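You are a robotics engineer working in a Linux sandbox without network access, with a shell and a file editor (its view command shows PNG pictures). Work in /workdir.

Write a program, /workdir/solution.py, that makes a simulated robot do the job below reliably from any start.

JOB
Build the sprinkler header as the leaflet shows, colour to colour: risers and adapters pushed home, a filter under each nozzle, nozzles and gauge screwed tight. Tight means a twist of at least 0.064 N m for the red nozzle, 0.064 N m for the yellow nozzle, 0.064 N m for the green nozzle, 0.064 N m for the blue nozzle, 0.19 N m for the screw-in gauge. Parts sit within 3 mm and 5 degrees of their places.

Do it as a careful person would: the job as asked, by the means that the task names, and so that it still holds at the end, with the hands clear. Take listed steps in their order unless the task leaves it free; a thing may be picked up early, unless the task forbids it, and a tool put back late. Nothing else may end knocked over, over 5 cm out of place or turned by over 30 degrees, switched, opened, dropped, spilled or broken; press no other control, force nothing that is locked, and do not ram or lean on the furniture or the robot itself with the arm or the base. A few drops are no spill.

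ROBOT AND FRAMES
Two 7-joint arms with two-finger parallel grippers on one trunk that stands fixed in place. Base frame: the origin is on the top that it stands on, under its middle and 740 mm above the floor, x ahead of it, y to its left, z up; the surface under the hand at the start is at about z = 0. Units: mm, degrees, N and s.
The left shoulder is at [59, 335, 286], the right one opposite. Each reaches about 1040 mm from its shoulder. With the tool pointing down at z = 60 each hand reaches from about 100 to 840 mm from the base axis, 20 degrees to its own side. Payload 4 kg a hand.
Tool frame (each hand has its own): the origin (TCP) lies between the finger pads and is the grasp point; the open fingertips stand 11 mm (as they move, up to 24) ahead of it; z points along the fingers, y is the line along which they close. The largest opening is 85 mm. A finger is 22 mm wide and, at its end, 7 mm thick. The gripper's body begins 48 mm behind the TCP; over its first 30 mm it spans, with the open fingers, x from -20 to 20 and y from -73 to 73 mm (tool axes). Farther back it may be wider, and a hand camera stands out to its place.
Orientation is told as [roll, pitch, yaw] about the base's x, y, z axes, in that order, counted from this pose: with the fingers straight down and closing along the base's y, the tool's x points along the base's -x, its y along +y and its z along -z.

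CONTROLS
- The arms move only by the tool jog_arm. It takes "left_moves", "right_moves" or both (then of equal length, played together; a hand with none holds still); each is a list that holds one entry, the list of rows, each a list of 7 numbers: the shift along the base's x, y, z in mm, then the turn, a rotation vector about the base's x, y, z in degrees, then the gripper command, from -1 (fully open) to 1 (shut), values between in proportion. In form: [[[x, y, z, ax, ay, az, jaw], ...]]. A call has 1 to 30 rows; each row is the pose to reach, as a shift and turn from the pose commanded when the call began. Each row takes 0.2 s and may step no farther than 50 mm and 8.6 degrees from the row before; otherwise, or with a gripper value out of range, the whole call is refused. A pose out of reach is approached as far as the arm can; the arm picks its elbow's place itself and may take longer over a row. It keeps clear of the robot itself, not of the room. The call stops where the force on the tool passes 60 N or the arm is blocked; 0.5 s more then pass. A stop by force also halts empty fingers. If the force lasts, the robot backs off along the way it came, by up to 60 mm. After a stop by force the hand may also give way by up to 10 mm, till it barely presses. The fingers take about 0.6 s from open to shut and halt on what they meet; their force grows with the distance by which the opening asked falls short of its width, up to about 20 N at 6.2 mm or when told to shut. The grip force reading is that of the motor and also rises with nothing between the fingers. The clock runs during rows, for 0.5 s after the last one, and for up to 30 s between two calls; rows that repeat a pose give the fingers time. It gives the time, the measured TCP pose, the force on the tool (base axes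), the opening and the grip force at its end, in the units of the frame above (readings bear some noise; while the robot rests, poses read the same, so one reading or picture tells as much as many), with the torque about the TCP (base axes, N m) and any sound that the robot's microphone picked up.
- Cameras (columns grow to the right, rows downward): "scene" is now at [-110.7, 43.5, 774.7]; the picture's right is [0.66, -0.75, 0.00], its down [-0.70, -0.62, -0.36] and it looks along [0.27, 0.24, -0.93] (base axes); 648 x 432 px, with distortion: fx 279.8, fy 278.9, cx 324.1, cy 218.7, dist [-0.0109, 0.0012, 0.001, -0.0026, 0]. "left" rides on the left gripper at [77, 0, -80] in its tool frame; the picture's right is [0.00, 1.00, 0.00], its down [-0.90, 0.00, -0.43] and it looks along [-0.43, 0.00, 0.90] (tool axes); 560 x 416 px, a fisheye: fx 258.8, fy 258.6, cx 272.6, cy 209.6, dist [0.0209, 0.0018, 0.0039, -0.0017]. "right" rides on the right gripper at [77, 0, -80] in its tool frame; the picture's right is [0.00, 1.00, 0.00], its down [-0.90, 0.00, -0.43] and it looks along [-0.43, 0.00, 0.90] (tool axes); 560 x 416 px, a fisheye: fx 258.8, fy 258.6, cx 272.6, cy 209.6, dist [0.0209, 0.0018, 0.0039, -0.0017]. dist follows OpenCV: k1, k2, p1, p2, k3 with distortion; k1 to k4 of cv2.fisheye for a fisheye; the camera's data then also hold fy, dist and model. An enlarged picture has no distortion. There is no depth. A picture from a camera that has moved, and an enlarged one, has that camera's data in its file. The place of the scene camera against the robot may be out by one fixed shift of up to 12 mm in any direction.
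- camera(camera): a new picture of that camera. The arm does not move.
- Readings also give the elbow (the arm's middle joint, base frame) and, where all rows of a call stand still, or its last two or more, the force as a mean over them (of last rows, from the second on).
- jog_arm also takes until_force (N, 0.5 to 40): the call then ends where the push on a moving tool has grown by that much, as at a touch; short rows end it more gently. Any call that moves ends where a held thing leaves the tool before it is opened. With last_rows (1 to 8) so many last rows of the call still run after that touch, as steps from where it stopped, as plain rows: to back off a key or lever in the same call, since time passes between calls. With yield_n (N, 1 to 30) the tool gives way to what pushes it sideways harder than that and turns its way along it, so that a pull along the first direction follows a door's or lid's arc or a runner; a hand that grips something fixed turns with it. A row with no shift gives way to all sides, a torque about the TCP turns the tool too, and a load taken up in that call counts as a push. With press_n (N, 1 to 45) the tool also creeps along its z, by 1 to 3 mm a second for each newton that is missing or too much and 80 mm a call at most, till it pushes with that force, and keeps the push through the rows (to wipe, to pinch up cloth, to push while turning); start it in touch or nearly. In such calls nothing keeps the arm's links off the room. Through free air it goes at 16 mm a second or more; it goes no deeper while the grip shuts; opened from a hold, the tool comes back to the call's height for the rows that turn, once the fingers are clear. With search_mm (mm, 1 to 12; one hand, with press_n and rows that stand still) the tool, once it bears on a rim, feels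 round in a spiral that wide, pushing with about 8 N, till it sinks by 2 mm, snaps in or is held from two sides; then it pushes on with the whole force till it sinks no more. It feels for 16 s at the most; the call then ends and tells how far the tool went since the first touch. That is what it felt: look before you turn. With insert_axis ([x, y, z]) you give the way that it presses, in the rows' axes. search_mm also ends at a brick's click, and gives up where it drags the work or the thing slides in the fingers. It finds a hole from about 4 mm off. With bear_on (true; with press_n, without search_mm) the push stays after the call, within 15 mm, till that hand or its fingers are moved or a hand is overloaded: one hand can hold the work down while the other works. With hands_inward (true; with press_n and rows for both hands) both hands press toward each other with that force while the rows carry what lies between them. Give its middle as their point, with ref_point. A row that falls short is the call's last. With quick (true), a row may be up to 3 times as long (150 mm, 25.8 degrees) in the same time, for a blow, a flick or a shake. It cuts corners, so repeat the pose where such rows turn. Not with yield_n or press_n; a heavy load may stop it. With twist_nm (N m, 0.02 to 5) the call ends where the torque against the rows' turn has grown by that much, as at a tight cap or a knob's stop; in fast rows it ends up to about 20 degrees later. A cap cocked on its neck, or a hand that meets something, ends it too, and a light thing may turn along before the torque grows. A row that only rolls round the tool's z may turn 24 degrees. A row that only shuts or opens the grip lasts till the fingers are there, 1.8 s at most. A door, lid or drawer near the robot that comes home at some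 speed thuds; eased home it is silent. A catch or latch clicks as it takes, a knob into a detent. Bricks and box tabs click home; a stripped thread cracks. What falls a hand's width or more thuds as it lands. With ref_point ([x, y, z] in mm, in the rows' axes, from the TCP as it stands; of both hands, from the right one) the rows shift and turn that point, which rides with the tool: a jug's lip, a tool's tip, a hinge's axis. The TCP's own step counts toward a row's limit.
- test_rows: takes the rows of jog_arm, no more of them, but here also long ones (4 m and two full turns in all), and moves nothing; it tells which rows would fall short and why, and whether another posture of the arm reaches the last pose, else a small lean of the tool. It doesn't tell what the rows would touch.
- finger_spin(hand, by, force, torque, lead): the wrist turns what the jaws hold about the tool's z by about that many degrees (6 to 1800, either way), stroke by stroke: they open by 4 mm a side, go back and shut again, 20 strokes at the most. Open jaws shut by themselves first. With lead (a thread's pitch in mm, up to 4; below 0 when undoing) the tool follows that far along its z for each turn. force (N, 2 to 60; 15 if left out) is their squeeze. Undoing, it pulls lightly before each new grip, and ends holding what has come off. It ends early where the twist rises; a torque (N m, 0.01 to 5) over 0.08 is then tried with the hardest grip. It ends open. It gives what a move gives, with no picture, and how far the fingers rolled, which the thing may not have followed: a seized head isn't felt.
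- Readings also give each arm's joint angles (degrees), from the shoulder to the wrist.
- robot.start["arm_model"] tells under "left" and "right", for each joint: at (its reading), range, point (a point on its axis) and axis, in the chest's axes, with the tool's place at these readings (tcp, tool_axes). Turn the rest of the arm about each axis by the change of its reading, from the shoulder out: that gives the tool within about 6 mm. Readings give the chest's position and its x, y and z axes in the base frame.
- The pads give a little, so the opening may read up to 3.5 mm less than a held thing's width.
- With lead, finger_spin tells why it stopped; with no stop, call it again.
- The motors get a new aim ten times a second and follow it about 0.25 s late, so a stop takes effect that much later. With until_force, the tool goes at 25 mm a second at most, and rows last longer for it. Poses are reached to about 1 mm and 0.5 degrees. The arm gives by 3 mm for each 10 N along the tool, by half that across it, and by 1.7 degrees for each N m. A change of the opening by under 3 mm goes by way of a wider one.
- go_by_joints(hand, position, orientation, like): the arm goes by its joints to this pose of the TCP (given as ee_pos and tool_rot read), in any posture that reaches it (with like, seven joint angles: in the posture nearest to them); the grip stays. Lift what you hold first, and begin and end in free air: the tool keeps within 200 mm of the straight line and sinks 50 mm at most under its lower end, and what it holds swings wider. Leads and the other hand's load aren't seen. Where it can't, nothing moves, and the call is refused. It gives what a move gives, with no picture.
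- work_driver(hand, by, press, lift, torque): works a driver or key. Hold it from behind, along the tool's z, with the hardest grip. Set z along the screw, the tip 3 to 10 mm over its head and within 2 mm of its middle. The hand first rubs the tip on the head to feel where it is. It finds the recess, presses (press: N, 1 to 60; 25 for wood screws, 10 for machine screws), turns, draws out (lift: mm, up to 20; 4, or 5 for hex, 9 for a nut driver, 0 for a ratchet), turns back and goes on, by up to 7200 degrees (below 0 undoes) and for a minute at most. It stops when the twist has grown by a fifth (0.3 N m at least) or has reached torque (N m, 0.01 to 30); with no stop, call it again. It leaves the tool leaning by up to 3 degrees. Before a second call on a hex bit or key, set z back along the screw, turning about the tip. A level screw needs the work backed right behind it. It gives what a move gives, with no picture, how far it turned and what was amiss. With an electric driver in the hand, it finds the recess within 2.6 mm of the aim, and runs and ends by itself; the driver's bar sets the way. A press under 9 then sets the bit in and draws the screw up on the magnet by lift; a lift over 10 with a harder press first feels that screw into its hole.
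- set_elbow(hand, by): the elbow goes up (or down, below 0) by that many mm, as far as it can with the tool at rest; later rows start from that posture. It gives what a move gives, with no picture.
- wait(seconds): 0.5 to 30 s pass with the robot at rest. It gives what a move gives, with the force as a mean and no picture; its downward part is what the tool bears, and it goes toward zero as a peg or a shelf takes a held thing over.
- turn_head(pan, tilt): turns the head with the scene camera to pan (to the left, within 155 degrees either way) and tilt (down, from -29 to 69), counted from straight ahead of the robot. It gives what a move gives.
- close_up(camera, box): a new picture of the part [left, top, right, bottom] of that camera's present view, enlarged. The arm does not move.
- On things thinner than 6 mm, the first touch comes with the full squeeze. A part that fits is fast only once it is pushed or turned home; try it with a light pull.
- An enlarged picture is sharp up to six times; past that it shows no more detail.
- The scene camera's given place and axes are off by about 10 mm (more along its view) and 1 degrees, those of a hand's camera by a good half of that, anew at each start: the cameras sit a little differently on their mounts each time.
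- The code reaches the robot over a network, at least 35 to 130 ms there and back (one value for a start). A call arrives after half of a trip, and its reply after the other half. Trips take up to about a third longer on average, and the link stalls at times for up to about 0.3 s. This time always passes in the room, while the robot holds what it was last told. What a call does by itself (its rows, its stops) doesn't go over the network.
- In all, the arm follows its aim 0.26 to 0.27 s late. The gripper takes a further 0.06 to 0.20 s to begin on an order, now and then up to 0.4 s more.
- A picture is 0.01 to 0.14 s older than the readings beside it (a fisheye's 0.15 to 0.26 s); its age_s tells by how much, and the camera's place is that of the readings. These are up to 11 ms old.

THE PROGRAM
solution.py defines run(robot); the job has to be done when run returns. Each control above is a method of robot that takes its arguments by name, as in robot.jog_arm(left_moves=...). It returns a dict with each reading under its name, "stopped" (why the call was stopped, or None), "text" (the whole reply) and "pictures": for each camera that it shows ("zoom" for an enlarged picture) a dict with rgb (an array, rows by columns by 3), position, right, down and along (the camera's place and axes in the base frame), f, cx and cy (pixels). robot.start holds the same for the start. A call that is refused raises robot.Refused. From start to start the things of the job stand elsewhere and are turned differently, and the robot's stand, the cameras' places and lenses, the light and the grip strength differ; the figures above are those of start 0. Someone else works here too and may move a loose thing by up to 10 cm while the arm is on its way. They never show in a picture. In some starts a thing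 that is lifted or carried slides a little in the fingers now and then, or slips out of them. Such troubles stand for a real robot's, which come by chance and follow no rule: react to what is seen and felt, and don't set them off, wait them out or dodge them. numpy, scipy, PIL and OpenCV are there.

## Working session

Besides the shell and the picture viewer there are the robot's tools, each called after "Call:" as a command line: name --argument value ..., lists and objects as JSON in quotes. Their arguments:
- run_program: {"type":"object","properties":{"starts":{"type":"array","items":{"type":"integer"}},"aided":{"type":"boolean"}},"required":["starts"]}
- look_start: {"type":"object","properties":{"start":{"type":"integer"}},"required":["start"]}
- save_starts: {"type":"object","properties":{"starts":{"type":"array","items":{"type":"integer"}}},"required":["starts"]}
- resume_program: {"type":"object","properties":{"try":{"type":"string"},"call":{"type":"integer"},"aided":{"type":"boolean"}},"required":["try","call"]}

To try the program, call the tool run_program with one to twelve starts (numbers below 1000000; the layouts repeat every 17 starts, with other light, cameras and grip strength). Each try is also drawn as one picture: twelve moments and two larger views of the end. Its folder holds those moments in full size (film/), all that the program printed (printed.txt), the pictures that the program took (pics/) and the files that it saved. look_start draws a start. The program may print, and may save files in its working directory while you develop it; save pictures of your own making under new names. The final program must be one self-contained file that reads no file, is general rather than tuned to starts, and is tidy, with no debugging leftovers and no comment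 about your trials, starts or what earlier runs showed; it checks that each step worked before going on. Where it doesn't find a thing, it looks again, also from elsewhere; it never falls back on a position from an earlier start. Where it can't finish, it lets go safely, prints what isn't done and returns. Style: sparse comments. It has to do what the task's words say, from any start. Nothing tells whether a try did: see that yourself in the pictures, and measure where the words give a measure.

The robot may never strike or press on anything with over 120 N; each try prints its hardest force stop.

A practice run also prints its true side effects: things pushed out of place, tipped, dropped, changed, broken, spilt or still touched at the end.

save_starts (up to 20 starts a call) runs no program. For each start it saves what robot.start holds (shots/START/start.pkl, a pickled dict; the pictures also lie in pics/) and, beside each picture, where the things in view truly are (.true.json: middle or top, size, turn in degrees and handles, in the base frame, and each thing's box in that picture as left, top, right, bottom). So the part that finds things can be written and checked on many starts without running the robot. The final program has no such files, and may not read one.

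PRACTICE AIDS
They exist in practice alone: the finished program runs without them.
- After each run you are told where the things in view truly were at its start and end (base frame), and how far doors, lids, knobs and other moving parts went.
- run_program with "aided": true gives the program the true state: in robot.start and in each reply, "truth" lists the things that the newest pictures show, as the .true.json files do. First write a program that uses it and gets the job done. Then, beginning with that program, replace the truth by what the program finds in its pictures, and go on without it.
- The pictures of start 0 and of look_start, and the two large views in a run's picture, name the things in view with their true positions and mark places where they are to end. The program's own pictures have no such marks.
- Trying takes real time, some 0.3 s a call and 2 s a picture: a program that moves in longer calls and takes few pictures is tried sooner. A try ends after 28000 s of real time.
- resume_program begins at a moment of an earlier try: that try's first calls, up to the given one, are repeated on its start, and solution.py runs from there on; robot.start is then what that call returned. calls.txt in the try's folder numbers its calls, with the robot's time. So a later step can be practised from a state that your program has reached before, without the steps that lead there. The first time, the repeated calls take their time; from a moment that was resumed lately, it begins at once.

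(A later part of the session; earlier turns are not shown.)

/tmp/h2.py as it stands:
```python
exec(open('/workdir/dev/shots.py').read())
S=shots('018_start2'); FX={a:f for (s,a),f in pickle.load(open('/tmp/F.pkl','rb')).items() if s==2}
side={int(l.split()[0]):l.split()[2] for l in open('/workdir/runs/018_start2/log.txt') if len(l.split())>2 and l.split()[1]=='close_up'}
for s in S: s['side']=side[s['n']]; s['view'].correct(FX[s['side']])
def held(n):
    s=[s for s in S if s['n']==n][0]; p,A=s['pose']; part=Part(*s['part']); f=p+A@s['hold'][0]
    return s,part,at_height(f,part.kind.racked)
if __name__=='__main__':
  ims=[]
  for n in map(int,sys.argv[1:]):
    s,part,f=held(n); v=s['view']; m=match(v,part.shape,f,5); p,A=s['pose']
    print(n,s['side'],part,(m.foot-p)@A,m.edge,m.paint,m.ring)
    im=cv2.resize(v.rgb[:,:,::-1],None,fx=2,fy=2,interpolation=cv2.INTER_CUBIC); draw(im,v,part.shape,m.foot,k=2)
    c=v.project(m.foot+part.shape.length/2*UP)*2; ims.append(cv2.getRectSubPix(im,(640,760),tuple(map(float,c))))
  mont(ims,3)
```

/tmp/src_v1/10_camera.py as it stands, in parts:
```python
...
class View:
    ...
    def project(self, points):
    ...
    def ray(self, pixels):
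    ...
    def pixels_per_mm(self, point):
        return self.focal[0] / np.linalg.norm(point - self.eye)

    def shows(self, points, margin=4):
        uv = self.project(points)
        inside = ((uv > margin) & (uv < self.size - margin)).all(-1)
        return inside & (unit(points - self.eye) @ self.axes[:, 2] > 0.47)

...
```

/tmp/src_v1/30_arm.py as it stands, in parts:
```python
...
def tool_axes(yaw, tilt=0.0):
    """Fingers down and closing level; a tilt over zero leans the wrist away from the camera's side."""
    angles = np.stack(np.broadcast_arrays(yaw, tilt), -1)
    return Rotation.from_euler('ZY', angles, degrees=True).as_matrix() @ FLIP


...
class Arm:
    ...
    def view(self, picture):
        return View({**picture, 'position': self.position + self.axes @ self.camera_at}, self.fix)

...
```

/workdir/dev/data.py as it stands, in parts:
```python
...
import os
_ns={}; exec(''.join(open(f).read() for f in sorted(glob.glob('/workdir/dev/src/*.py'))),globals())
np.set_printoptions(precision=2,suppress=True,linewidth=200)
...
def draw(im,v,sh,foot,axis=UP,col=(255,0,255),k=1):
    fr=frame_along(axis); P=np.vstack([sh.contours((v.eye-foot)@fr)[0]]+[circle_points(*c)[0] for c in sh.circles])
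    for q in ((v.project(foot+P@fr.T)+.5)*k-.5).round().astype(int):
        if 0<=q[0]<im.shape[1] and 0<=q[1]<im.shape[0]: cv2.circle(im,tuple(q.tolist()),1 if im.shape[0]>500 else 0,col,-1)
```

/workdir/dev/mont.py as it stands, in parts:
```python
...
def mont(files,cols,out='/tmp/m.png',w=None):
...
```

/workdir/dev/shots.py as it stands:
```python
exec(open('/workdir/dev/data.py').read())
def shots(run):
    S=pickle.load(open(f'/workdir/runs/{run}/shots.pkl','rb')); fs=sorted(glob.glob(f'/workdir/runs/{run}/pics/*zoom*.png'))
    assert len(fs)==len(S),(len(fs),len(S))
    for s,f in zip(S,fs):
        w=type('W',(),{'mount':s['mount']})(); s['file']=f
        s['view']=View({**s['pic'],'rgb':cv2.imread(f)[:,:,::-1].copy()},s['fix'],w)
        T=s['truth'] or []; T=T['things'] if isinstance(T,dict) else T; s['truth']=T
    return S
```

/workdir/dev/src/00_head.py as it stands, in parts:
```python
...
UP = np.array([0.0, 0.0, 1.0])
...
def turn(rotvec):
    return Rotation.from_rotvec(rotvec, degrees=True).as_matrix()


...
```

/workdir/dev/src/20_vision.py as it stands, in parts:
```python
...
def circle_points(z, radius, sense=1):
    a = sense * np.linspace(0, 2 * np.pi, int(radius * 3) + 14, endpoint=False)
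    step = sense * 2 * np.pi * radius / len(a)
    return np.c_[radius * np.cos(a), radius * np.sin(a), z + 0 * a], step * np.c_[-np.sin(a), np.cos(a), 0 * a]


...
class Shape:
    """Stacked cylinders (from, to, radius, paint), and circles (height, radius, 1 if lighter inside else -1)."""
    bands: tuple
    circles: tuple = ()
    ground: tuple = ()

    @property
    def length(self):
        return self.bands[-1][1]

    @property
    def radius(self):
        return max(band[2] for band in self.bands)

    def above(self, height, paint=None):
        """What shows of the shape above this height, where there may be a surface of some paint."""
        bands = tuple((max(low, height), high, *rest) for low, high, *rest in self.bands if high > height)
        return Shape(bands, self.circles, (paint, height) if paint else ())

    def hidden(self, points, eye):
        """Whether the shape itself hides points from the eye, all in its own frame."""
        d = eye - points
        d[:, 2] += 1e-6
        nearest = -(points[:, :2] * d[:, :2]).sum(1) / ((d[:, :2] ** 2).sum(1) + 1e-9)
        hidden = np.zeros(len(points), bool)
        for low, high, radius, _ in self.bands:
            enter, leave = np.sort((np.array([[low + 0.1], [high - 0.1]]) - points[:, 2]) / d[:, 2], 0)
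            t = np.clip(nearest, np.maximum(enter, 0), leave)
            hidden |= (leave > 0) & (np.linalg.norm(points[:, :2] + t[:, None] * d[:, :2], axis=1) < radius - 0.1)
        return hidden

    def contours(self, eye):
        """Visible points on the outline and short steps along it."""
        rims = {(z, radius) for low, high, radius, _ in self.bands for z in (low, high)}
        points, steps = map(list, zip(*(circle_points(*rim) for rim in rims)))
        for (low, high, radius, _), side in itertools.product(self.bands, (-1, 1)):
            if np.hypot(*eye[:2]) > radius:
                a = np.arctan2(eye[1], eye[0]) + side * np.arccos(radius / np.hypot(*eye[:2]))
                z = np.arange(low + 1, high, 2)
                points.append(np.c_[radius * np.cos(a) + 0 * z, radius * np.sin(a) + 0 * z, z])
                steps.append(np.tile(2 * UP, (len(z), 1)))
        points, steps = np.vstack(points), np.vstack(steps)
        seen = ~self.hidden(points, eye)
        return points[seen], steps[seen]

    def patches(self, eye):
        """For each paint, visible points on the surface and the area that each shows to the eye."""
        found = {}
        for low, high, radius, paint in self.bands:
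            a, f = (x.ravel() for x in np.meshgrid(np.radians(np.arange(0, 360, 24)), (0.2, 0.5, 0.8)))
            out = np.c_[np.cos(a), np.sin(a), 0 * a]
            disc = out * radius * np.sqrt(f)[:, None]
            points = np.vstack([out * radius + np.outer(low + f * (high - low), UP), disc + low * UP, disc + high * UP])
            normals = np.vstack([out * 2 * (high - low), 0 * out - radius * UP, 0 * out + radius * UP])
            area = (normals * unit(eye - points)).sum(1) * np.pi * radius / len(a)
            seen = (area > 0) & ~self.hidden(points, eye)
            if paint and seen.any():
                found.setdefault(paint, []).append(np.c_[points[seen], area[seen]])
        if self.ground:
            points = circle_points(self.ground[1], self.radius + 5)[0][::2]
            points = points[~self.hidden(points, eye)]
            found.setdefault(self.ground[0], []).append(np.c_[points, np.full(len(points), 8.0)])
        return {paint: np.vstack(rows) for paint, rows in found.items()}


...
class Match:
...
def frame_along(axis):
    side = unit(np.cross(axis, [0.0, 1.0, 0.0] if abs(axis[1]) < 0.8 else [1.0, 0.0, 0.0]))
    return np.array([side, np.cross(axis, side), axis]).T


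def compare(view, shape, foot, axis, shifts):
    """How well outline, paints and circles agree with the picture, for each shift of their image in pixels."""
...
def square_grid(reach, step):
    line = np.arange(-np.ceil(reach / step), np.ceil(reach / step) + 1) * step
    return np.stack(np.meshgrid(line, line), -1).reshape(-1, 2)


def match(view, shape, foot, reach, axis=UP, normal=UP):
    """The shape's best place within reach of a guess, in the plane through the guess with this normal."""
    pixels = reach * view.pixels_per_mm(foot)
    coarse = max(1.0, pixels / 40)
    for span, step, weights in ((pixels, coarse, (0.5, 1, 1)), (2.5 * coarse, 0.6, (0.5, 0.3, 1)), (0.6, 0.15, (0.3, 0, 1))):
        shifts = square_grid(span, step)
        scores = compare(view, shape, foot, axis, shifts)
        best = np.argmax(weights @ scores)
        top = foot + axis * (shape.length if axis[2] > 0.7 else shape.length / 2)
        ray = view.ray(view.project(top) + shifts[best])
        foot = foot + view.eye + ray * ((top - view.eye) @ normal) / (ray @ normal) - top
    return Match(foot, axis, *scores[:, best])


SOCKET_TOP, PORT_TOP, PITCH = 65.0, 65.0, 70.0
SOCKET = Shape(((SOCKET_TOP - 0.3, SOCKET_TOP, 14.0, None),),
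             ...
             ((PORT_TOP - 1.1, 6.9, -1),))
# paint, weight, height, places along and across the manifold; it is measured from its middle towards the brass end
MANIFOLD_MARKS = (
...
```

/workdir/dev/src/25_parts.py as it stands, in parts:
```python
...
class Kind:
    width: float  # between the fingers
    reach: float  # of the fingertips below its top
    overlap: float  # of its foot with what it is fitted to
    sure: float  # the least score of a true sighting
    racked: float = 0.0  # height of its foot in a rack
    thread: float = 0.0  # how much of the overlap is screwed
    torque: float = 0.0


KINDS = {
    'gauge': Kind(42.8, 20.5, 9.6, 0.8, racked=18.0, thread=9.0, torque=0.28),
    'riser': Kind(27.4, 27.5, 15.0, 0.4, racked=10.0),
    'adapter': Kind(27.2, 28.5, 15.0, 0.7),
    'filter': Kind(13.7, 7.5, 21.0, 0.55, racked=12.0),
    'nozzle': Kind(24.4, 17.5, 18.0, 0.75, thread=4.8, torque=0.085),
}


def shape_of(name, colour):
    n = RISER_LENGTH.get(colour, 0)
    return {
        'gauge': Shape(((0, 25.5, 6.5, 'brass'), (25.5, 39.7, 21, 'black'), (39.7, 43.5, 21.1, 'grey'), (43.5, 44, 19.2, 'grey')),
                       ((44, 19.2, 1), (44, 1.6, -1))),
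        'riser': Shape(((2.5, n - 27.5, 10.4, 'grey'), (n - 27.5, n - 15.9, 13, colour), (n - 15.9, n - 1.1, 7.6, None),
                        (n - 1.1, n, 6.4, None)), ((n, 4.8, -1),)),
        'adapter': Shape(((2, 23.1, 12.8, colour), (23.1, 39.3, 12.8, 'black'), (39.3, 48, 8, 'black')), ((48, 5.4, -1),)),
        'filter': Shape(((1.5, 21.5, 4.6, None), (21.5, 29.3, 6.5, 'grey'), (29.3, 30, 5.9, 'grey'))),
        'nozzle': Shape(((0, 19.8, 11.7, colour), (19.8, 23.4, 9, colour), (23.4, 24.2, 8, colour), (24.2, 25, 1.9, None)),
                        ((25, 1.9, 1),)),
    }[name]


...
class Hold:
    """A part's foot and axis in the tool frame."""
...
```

View /tmp/m.png

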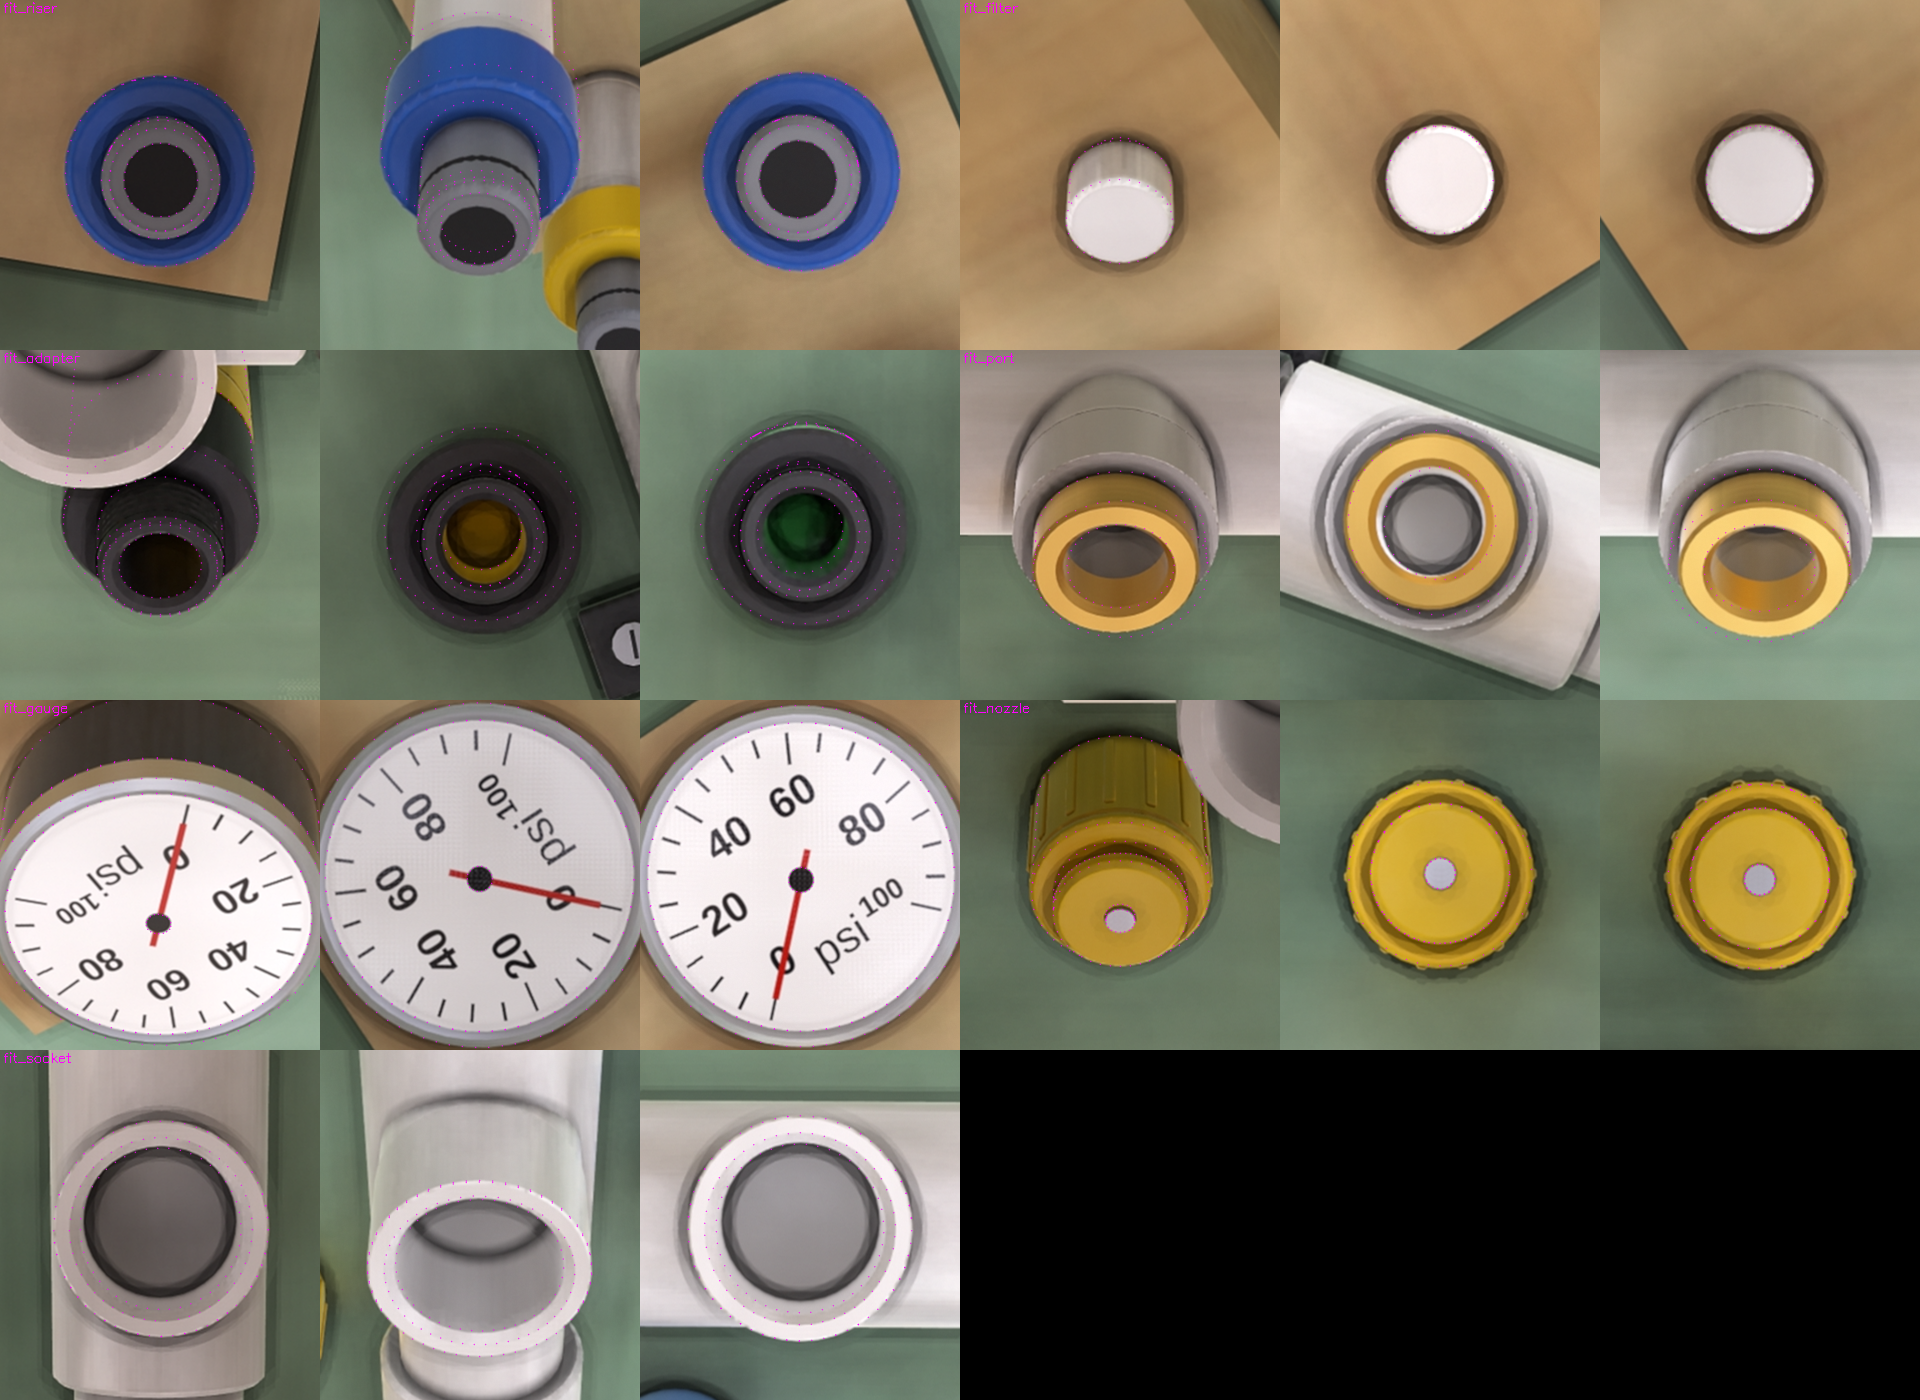

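```bash
cd /workdir && python3 - <<'E'
def sub(p,a,b):
    p='/workdir/dev/src/'+p; s=open(p).read(); assert s.count(a)==1,(p,a,s.count(a)); open(p,'w').write(s.replace(a,b))
def between(p,a,b,new):
    p='/workdir/dev/src/'+p; s=open(p).read(); i=s.index(a); j=s.index(b,i) if b else len(s); open(p,'w').write(s[:i]+new+s[j:])
between('20_vision.py','SOCKET_TOP, PORT_TOP','# paint, weight','''OUTLET_TOP, PITCH = 65.0, 70.0
SOCKET = Shape(((OUTLET_TOP - 0.3, OUTLET_TOP, 14.1, None),),
               ((OUTLET_TOP, 14.1, 1), (OUTLET_TOP, 12.0, -1), (OUTLET_TOP - 1.2, 10.7, -1)))
PORT = Shape(((OUTLET_TOP - 6.5, OUTLET_TOP, 11.4, 'brass'),), ((OUTLET_TOP, 11.4, 1), (OUTLET_TOP, 8.2, -1)))
''')
between('25_parts.py',"        'gauge': Shape","    }[name]","""        'gauge': Shape(((0, 25.2, 6.5, 'brass'), (25.2, 39.6, 21.5, 'black'), (39.6, 44, 21.6, 'grey')),
                       ((44, 19.6, 1), (44.3, 1.6, -1))),
        'riser': Shape(((1.4, n - 28.1, 10.7, 'grey'), (n - 28.1, n - 15.7, 13.5, colour), (n - 15.7, n - 1, 7.9, None),
                        (n - 1, n, 6.8, None)), ((n, 4.9, -1),)),
        'adapter': Shape(((0, 21.2, 13.3, colour), (21.2, 38.6, 13.3, 'black'), (38.6, 47.4, 8.4, 'black'),
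                          (47.4, 48, 7.7, 'black')), ((47, 5.5, -1),)),
        'filter': Shape(((1.2, 21.5, 4.6, None), (21.5, 30, 6.6, 'grey'))),
        'nozzle': Shape(((0, 19.9, 12, colour), (19.9, 24.1, 9, colour), (24.1, 25.3, 1.9, None)), ((25.3, 1.9, 1),)),
""")
between('25_parts.py',"KINDS = {","def shape_of","""KINDS = {
    'gauge': Kind(42.8, 18.5, 13.0, 0.8, racked=18.0, thread=9.0, torque=0.28),
    'riser': Kind(27.4, 27.5, 17.5, 0.45, racked=10.0, snaps=True),
    'adapter': Kind(27.2, 28.5, 15.0, 0.7, snaps=True),
    'filter': Kind(13.7, 7.5, 21.0, 0.55, racked=12.0),
    'nozzle': Kind(24.4, 17.5, 9.0, 0.75, thread=4.8, torque=0.085),
}


""")
sub('25_parts.py',"    torque: float = 0.0\n","    torque: float = 0.0\n    snaps: bool = False\n")
between('25_parts.py',"    @property\n    def centred",None,'''    @property
    def lean(self):
        return np.degrees(np.arctan2(self.axis[0], -self.axis[2]))

    @property
    def pinch(self):
        """The point of the part's axis between the pads."""
        return self.foot + self.axis * (self.part.shape.length - 0.75 * self.part.kind.reach)

    @property
    def centred(self):
        return abs(self.lean) < 2.5 and abs(self.pinch[0]) < 1.2

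    def slid(self, drop, lean):
        """The hold after the part has slid along the fingers and swivelled between them."""
        spin = turn([0, -lean, 0])
        return Hold(self.part, self.pinch + spin @ (self.foot - self.pinch) + drop * UP, spin @ self.axis)

    def pose(self, foot, yaw):
        """The tool's pose that stands the part on this foot."""
        axes = tool_axes(yaw, self.lean)
        return foot - axes @ self.foot, axes

    def poses(self, foot):
        return [(0.0, *pose) for pose in zip(*self.pose(foot, np.arange(0, 360, 10)))]

    def outline(self):
        points = [circle_points(z, radius)[0][::5] for low, high, radius, _ in self.part.shape.bands for z in (low, high)]
        return self.foot + np.vstack(points) @ frame_along(self.axis).T

    def seen(self, view, position, axes, shape, reach):
        """How well the picture shows the part near where it is held, and the hold that it shows."""
        found = match(view, shape, position + axes @ self.foot, reach, axes @ self.axis, axes[:, 2], axes[:, 1])
        return found, Hold(self.part, (found.foot - position) @ axes, self.axis)

    def follow(self, view, position, axes):
        """Like `seen`, but the part may have slid and swivelled."""
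        def trial(hold, reach):
            found, hold = hold.seen(view, position, axes, self.part.shape, reach)
            across, _, drop = np.abs(hold.pinch - self.pinch)
            moved = 0.03 * across + 0.015 * drop + 0.004 * abs(hold.lean - self.lean)
            return found.edge + 0.3 * found.ring - moved, found, hold

        best = trial(self, 3)
        for drops, leans, reach in (((0, 3, 6, 10), range(-24, 25, 6), 3), ((-2, 0, 2), (-4, -2, 0, 2, 4), 2),
                                    ((-1, 0, 1), (-1, 0, 1), 1), ((-0.5, 0, 0.5), (-0.4, 0, 0.4), 0.5)):
            best = max([best] + [trial(best[2].slid(*change), reach) for change in itertools.product(drops, leans)],
                       key=lambda item: item[0])
        return best[1:]


''')
between('20_vision.py',"def match(","OUTLET_TOP, PITCH",'''def match(view, shape, foot, reach, axis=UP, normal=UP, pinched=None):
    """The shape's best place within reach of a guess, in the plane through the guess with this normal.

    Between the fingers it can hardly move in the direction in which it is `pinched`.
    """
    scale = view.pixels_per_mm(foot)
    coarse = max(1.0, reach * scale / 40, scale / 4)
    for span, step, weights in ((reach * scale, coarse, (0.5, 1, 1)), (2.5 * coarse, coarse / 2.5, (0.5, 0.3, 1)),
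                                (coarse / 2.5, 0.2, (0.3, 0, 1))):
        shifts = square_grid(span, step)
        top = foot + axis * (shape.length if axis[2] > 0.7 else shape.length / 2)
        rays = view.ray(view.project(top) + shifts)
        moves = view.eye + rays * ((top - view.eye) @ normal / (rays @ normal))[:, None] - top
        if pinched is not None:
            near = np.abs(moves @ pinched) < 0.7
            shifts, moves = shifts[near], moves[near]
        scores = compare(view, shape, foot, axis, shifts)
        best = np.argmax(weights @ scores)
        foot = foot + moves[best]
    return Match(foot, axis, *scores[:, best])


''')
import glob
for f in glob.glob('/workdir/dev/src/*.py'):
    s=open(f).read(); open(f,'w').write(s.replace('SOCKET_TOP','OUTLET_TOP'))
E
grep -n PORT_TOP dev/src/*.py
cat > /tmp/h8.py <<'E'
__name__='x'
import builtins; builtins.PORT_TOP=65.
exec(open('/tmp/h2.py').read())
import time
for n in (64,84,104,125,144,165,185,210,230,251,269,287,305,46,322,348,368,388):
    s,part,f=held(n); P,A=s['pose']; z=part.kind.racked
    foot=(f-P)@A; foot[1]=0; h=Hold(part,foot,UP@A); m,h=h.seen(s['view'],P,A,part.shape.above(30-z) if z else part.shape,5)
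    s2=S[S.index(s)+1]; t=time.time(); m2,h2=h.follow(s2['view'],*s2['pose'])
    print(part,h.foot,'%.1f'%h.lean,'e%.2f s%.2f'%(m.edge,m.score),'->',h2.foot-h.foot,'%.1f'%(h2.lean-h.lean),'e%.2f s%.2f'%(m2.edge,m2.score),'%.1fs'%(time.time()-t))
E
OMP_NUM_THREADS=1 timeout 550 python3 /tmp/h8.py
```

```text
dev/src/45_bench.py:9:    heights, tops = {}, [PORT_TOP] + 4 * [OUTLET_TOP]
dev/src/45_bench.py:25:        self.tops = [PORT_TOP] + 4 * [OUTLET_TOP]
dev/src/45_bench.py:45:                blocks.append((place, place, 22 if i == 0 and top > PORT_TOP else 14, top))
gauge [-2.58 -0.07 46.4 ] 0.2 e0.64 s1.23 -> [-0.32 -0.21 -0.  ] 0.6 e0.66 s1.33 1.6s
red riser [ 4.56 -0.68 60.77] -0.3 e0.49 s0.39 -> [-0.09  0.14 -0.  ] 0.0 e0.46 s1.25 1.5s
yellow riser [ 4.59  0.04 78.39] -4.2 e0.59 s1.12 -> [ 0.43 -0.04 -0.03] -0.4 e0.56 s1.39 1.6s
green riser [28.21  0.28 96.09] -20.0 e0.53 s1.03 -> [ 0.78 -0.09 -0.19] -0.4 e0.55 s1.25 1.5s
blue riser [ -1.14   0.1  115.  ] 0.0 e0.55 s1.11 -> [0.   0.05 0.  ] 0.0 e0.58 s1.32 1.5s
red adapter [-3.29  0.25 43.2 ] -0.0 e0.61 s1.27 -> [ 0.    0.03 -0.  ] 0.0 e0.57 s1.33 1.6s
yellow adapter [-1.09  0.21 42.2 ] 0.0 e0.60 s1.40 -> [ 0.28 -0.   -0.  ] 0.0 e0.60 s1.38 1.7s
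green adapter [-8.63  0.04 43.7 ] -0.0 e0.51 s1.33 -> [ 0.48  0.04 -0.  ] -0.4 e0.62 s1.36 1.7s
blue adapter [ 8.32  0.35 44.22] -20.0 e0.49 s1.17 -> [0.23 0.05 0.27] -1.4 e0.60 s1.46 1.6s
filter [-0.53  0.12 46.8 ] 0.0 e0.63 s1.15 -> [ 1.51  0.12 -0.03] -3.0 e0.59 s1.08 0.8s
filter [ 0.03  0.02 46.4 ] -0.1 e0.62 s1.01 -> [-0.03  0.06 -0.  ] 0.0 e0.63 s1.15 0.9s
filter [-0.33 -0.06 45.9 ] -0.1 e0.61 s0.80 -> [ 0.    0.22 -0.  ] 0.0 e0.56 s1.00 0.8s
filter [-0.53  0.2  45.7 ] 0.1 e0.58 s1.10 -> [ 0.7  -0.17  0.49] -2.0 e0.68 s1.25 0.8s
yellow nozzle [-1.41  0.13 31.2 ] -0.2 e0.68 s1.56 -> [ 0.66 -0.05 -0.  ] -1.4 e0.69 s1.45 1.4s
red nozzle [ 0.93  0.15 32.1 ] -4.0 e0.65 s1.50 -> [ 0.42 -0.16 -0.03] -1.6 e0.67 s1.49 1.4s
yellow nozzle [-1.23  0.28 30.7 ] -0.2 e0.66 s1.41 -> [ 0.34  0.02 -0.  ] -1.0 e0.68 s1.40 1.4s
green nozzle [-0.71 -0.03 30.6 ] 0.1 e0.59 s1.26 -> [ 0.81 -0.06 -0.  ] -1.6 e0.65 s1.09 1.4s
blue nozzle [-1.56  0.01 31.1 ] -0.3 e0.65 s1.51 -> [ 0.69  0.18 -0.01] -1.4 e0.67 s1.37 1.4s
```

```bash
cd /workdir && sed -i "s/((0, 19.9, 12, colour)/((0, 19.9, 12.25, colour)/" dev/src/25_parts.py && cat >> /tmp/h8.py <<'E'
    if part.name in('filter',) or n in (46,368):
        v=s2['view']; im=cv2.resize(v.rgb[:,:,::-1],None,fx=2,fy=2,interpolation=cv2.INTER_CUBIC); draw(im,v,part.shape,m2.foot,m2.axis,k=2)
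        c=v.project(m2.foot+part.shape.length/2*UP)*2; ims.append(cv2.getRectSubPix(im,(500,600),tuple(map(float,c))))
mont(ims,3)
E
sed -i 's/^import time/import time; ims=[]/; s/^for n in (64.*/for n in (251,269,287,305,46,322,348,368,388):/' /tmp/h8.py; OMP_NUM_THREADS=1 timeout 550 python3 /tmp/h8.py
```

```text
filter [-0.53  0.12 46.8 ] 0.0 e0.63 s1.15 -> [ 1.51  0.12 -0.03] -3.0 e0.59 s1.08 0.8s
filter [ 0.03  0.02 46.4 ] -0.1 e0.62 s1.01 -> [-0.03  0.06 -0.  ] 0.0 e0.63 s1.15 0.8s
filter [-0.33 -0.06 45.9 ] -0.1 e0.61 s0.80 -> [ 0.    0.22 -0.  ] 0.0 e0.56 s1.00 0.8s
filter [-0.53  0.2  45.7 ] 0.1 e0.58 s1.10 -> [ 0.7  -0.17  0.49] -2.0 e0.68 s1.25 0.8s
yellow nozzle [-1.44  0.15 31.2 ] -0.2 e0.65 s1.54 -> [ 0.17 -0.06  0.5 ] -1.4 e0.68 s1.40 1.3s
red nozzle [ 0.9   0.18 32.1 ] -4.0 e0.59 s1.43 -> [ 0.43 -0.18 -0.03] -1.6 e0.66 s1.45 1.3s
yellow nozzle [-1.22  0.26 30.7 ] -0.2 e0.64 s1.39 -> [ 0.31  0.05 -0.  ] -1.0 e0.66 s1.35 1.3s
green nozzle [-0.74 -0.02 30.6 ] 0.1 e0.55 s1.20 -> [ 0.81 -0.   -0.  ] -1.6 e0.61 s1.06 1.3s
blue nozzle [-1.57  0.03 31.1 ] -0.3 e0.60 s1.48 -> [0.22 0.18 0.49] -1.4 e0.63 s1.30 1.3s
```

View /tmp/m.png

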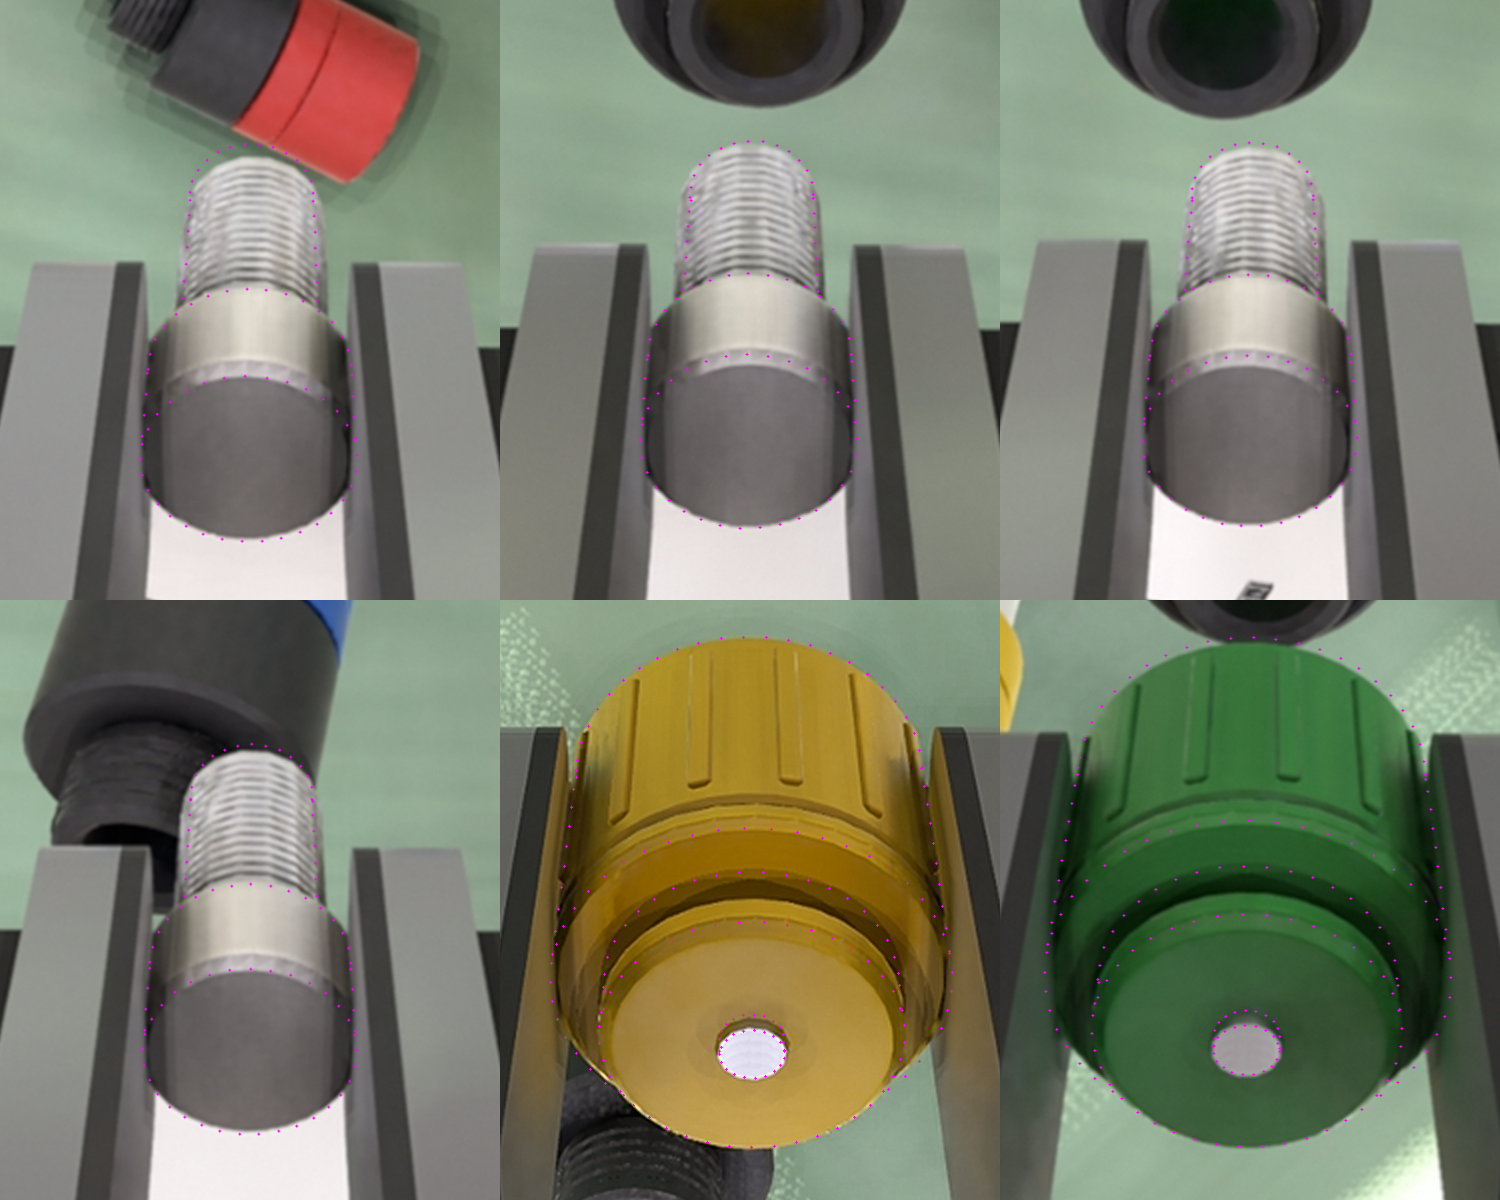

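```bash
cd /workdir; ls dev/src; wc -l dev/src/*; cat dev/build.sh
```

```text
00_head.py
10_camera.py
20_vision.py
25_parts.py
30_arm.py
40_plan.py
45_bench.py
50_job.py
   40 dev/src/00_head.py
  117 dev/src/10_camera.py
  210 dev/src/20_vision.py
  151 dev/src/25_parts.py
  188 dev/src/30_arm.py
  129 dev/src/40_plan.py
  103 dev/src/45_bench.py
  294 dev/src/50_job.py
 1232 total
#!/bin/bash
# dev/build.sh [extra files...] -> solution.py
cd /workdir; cat dev/src/*.py "$@" > solution.py; python3 -m py_compile solution.py
```

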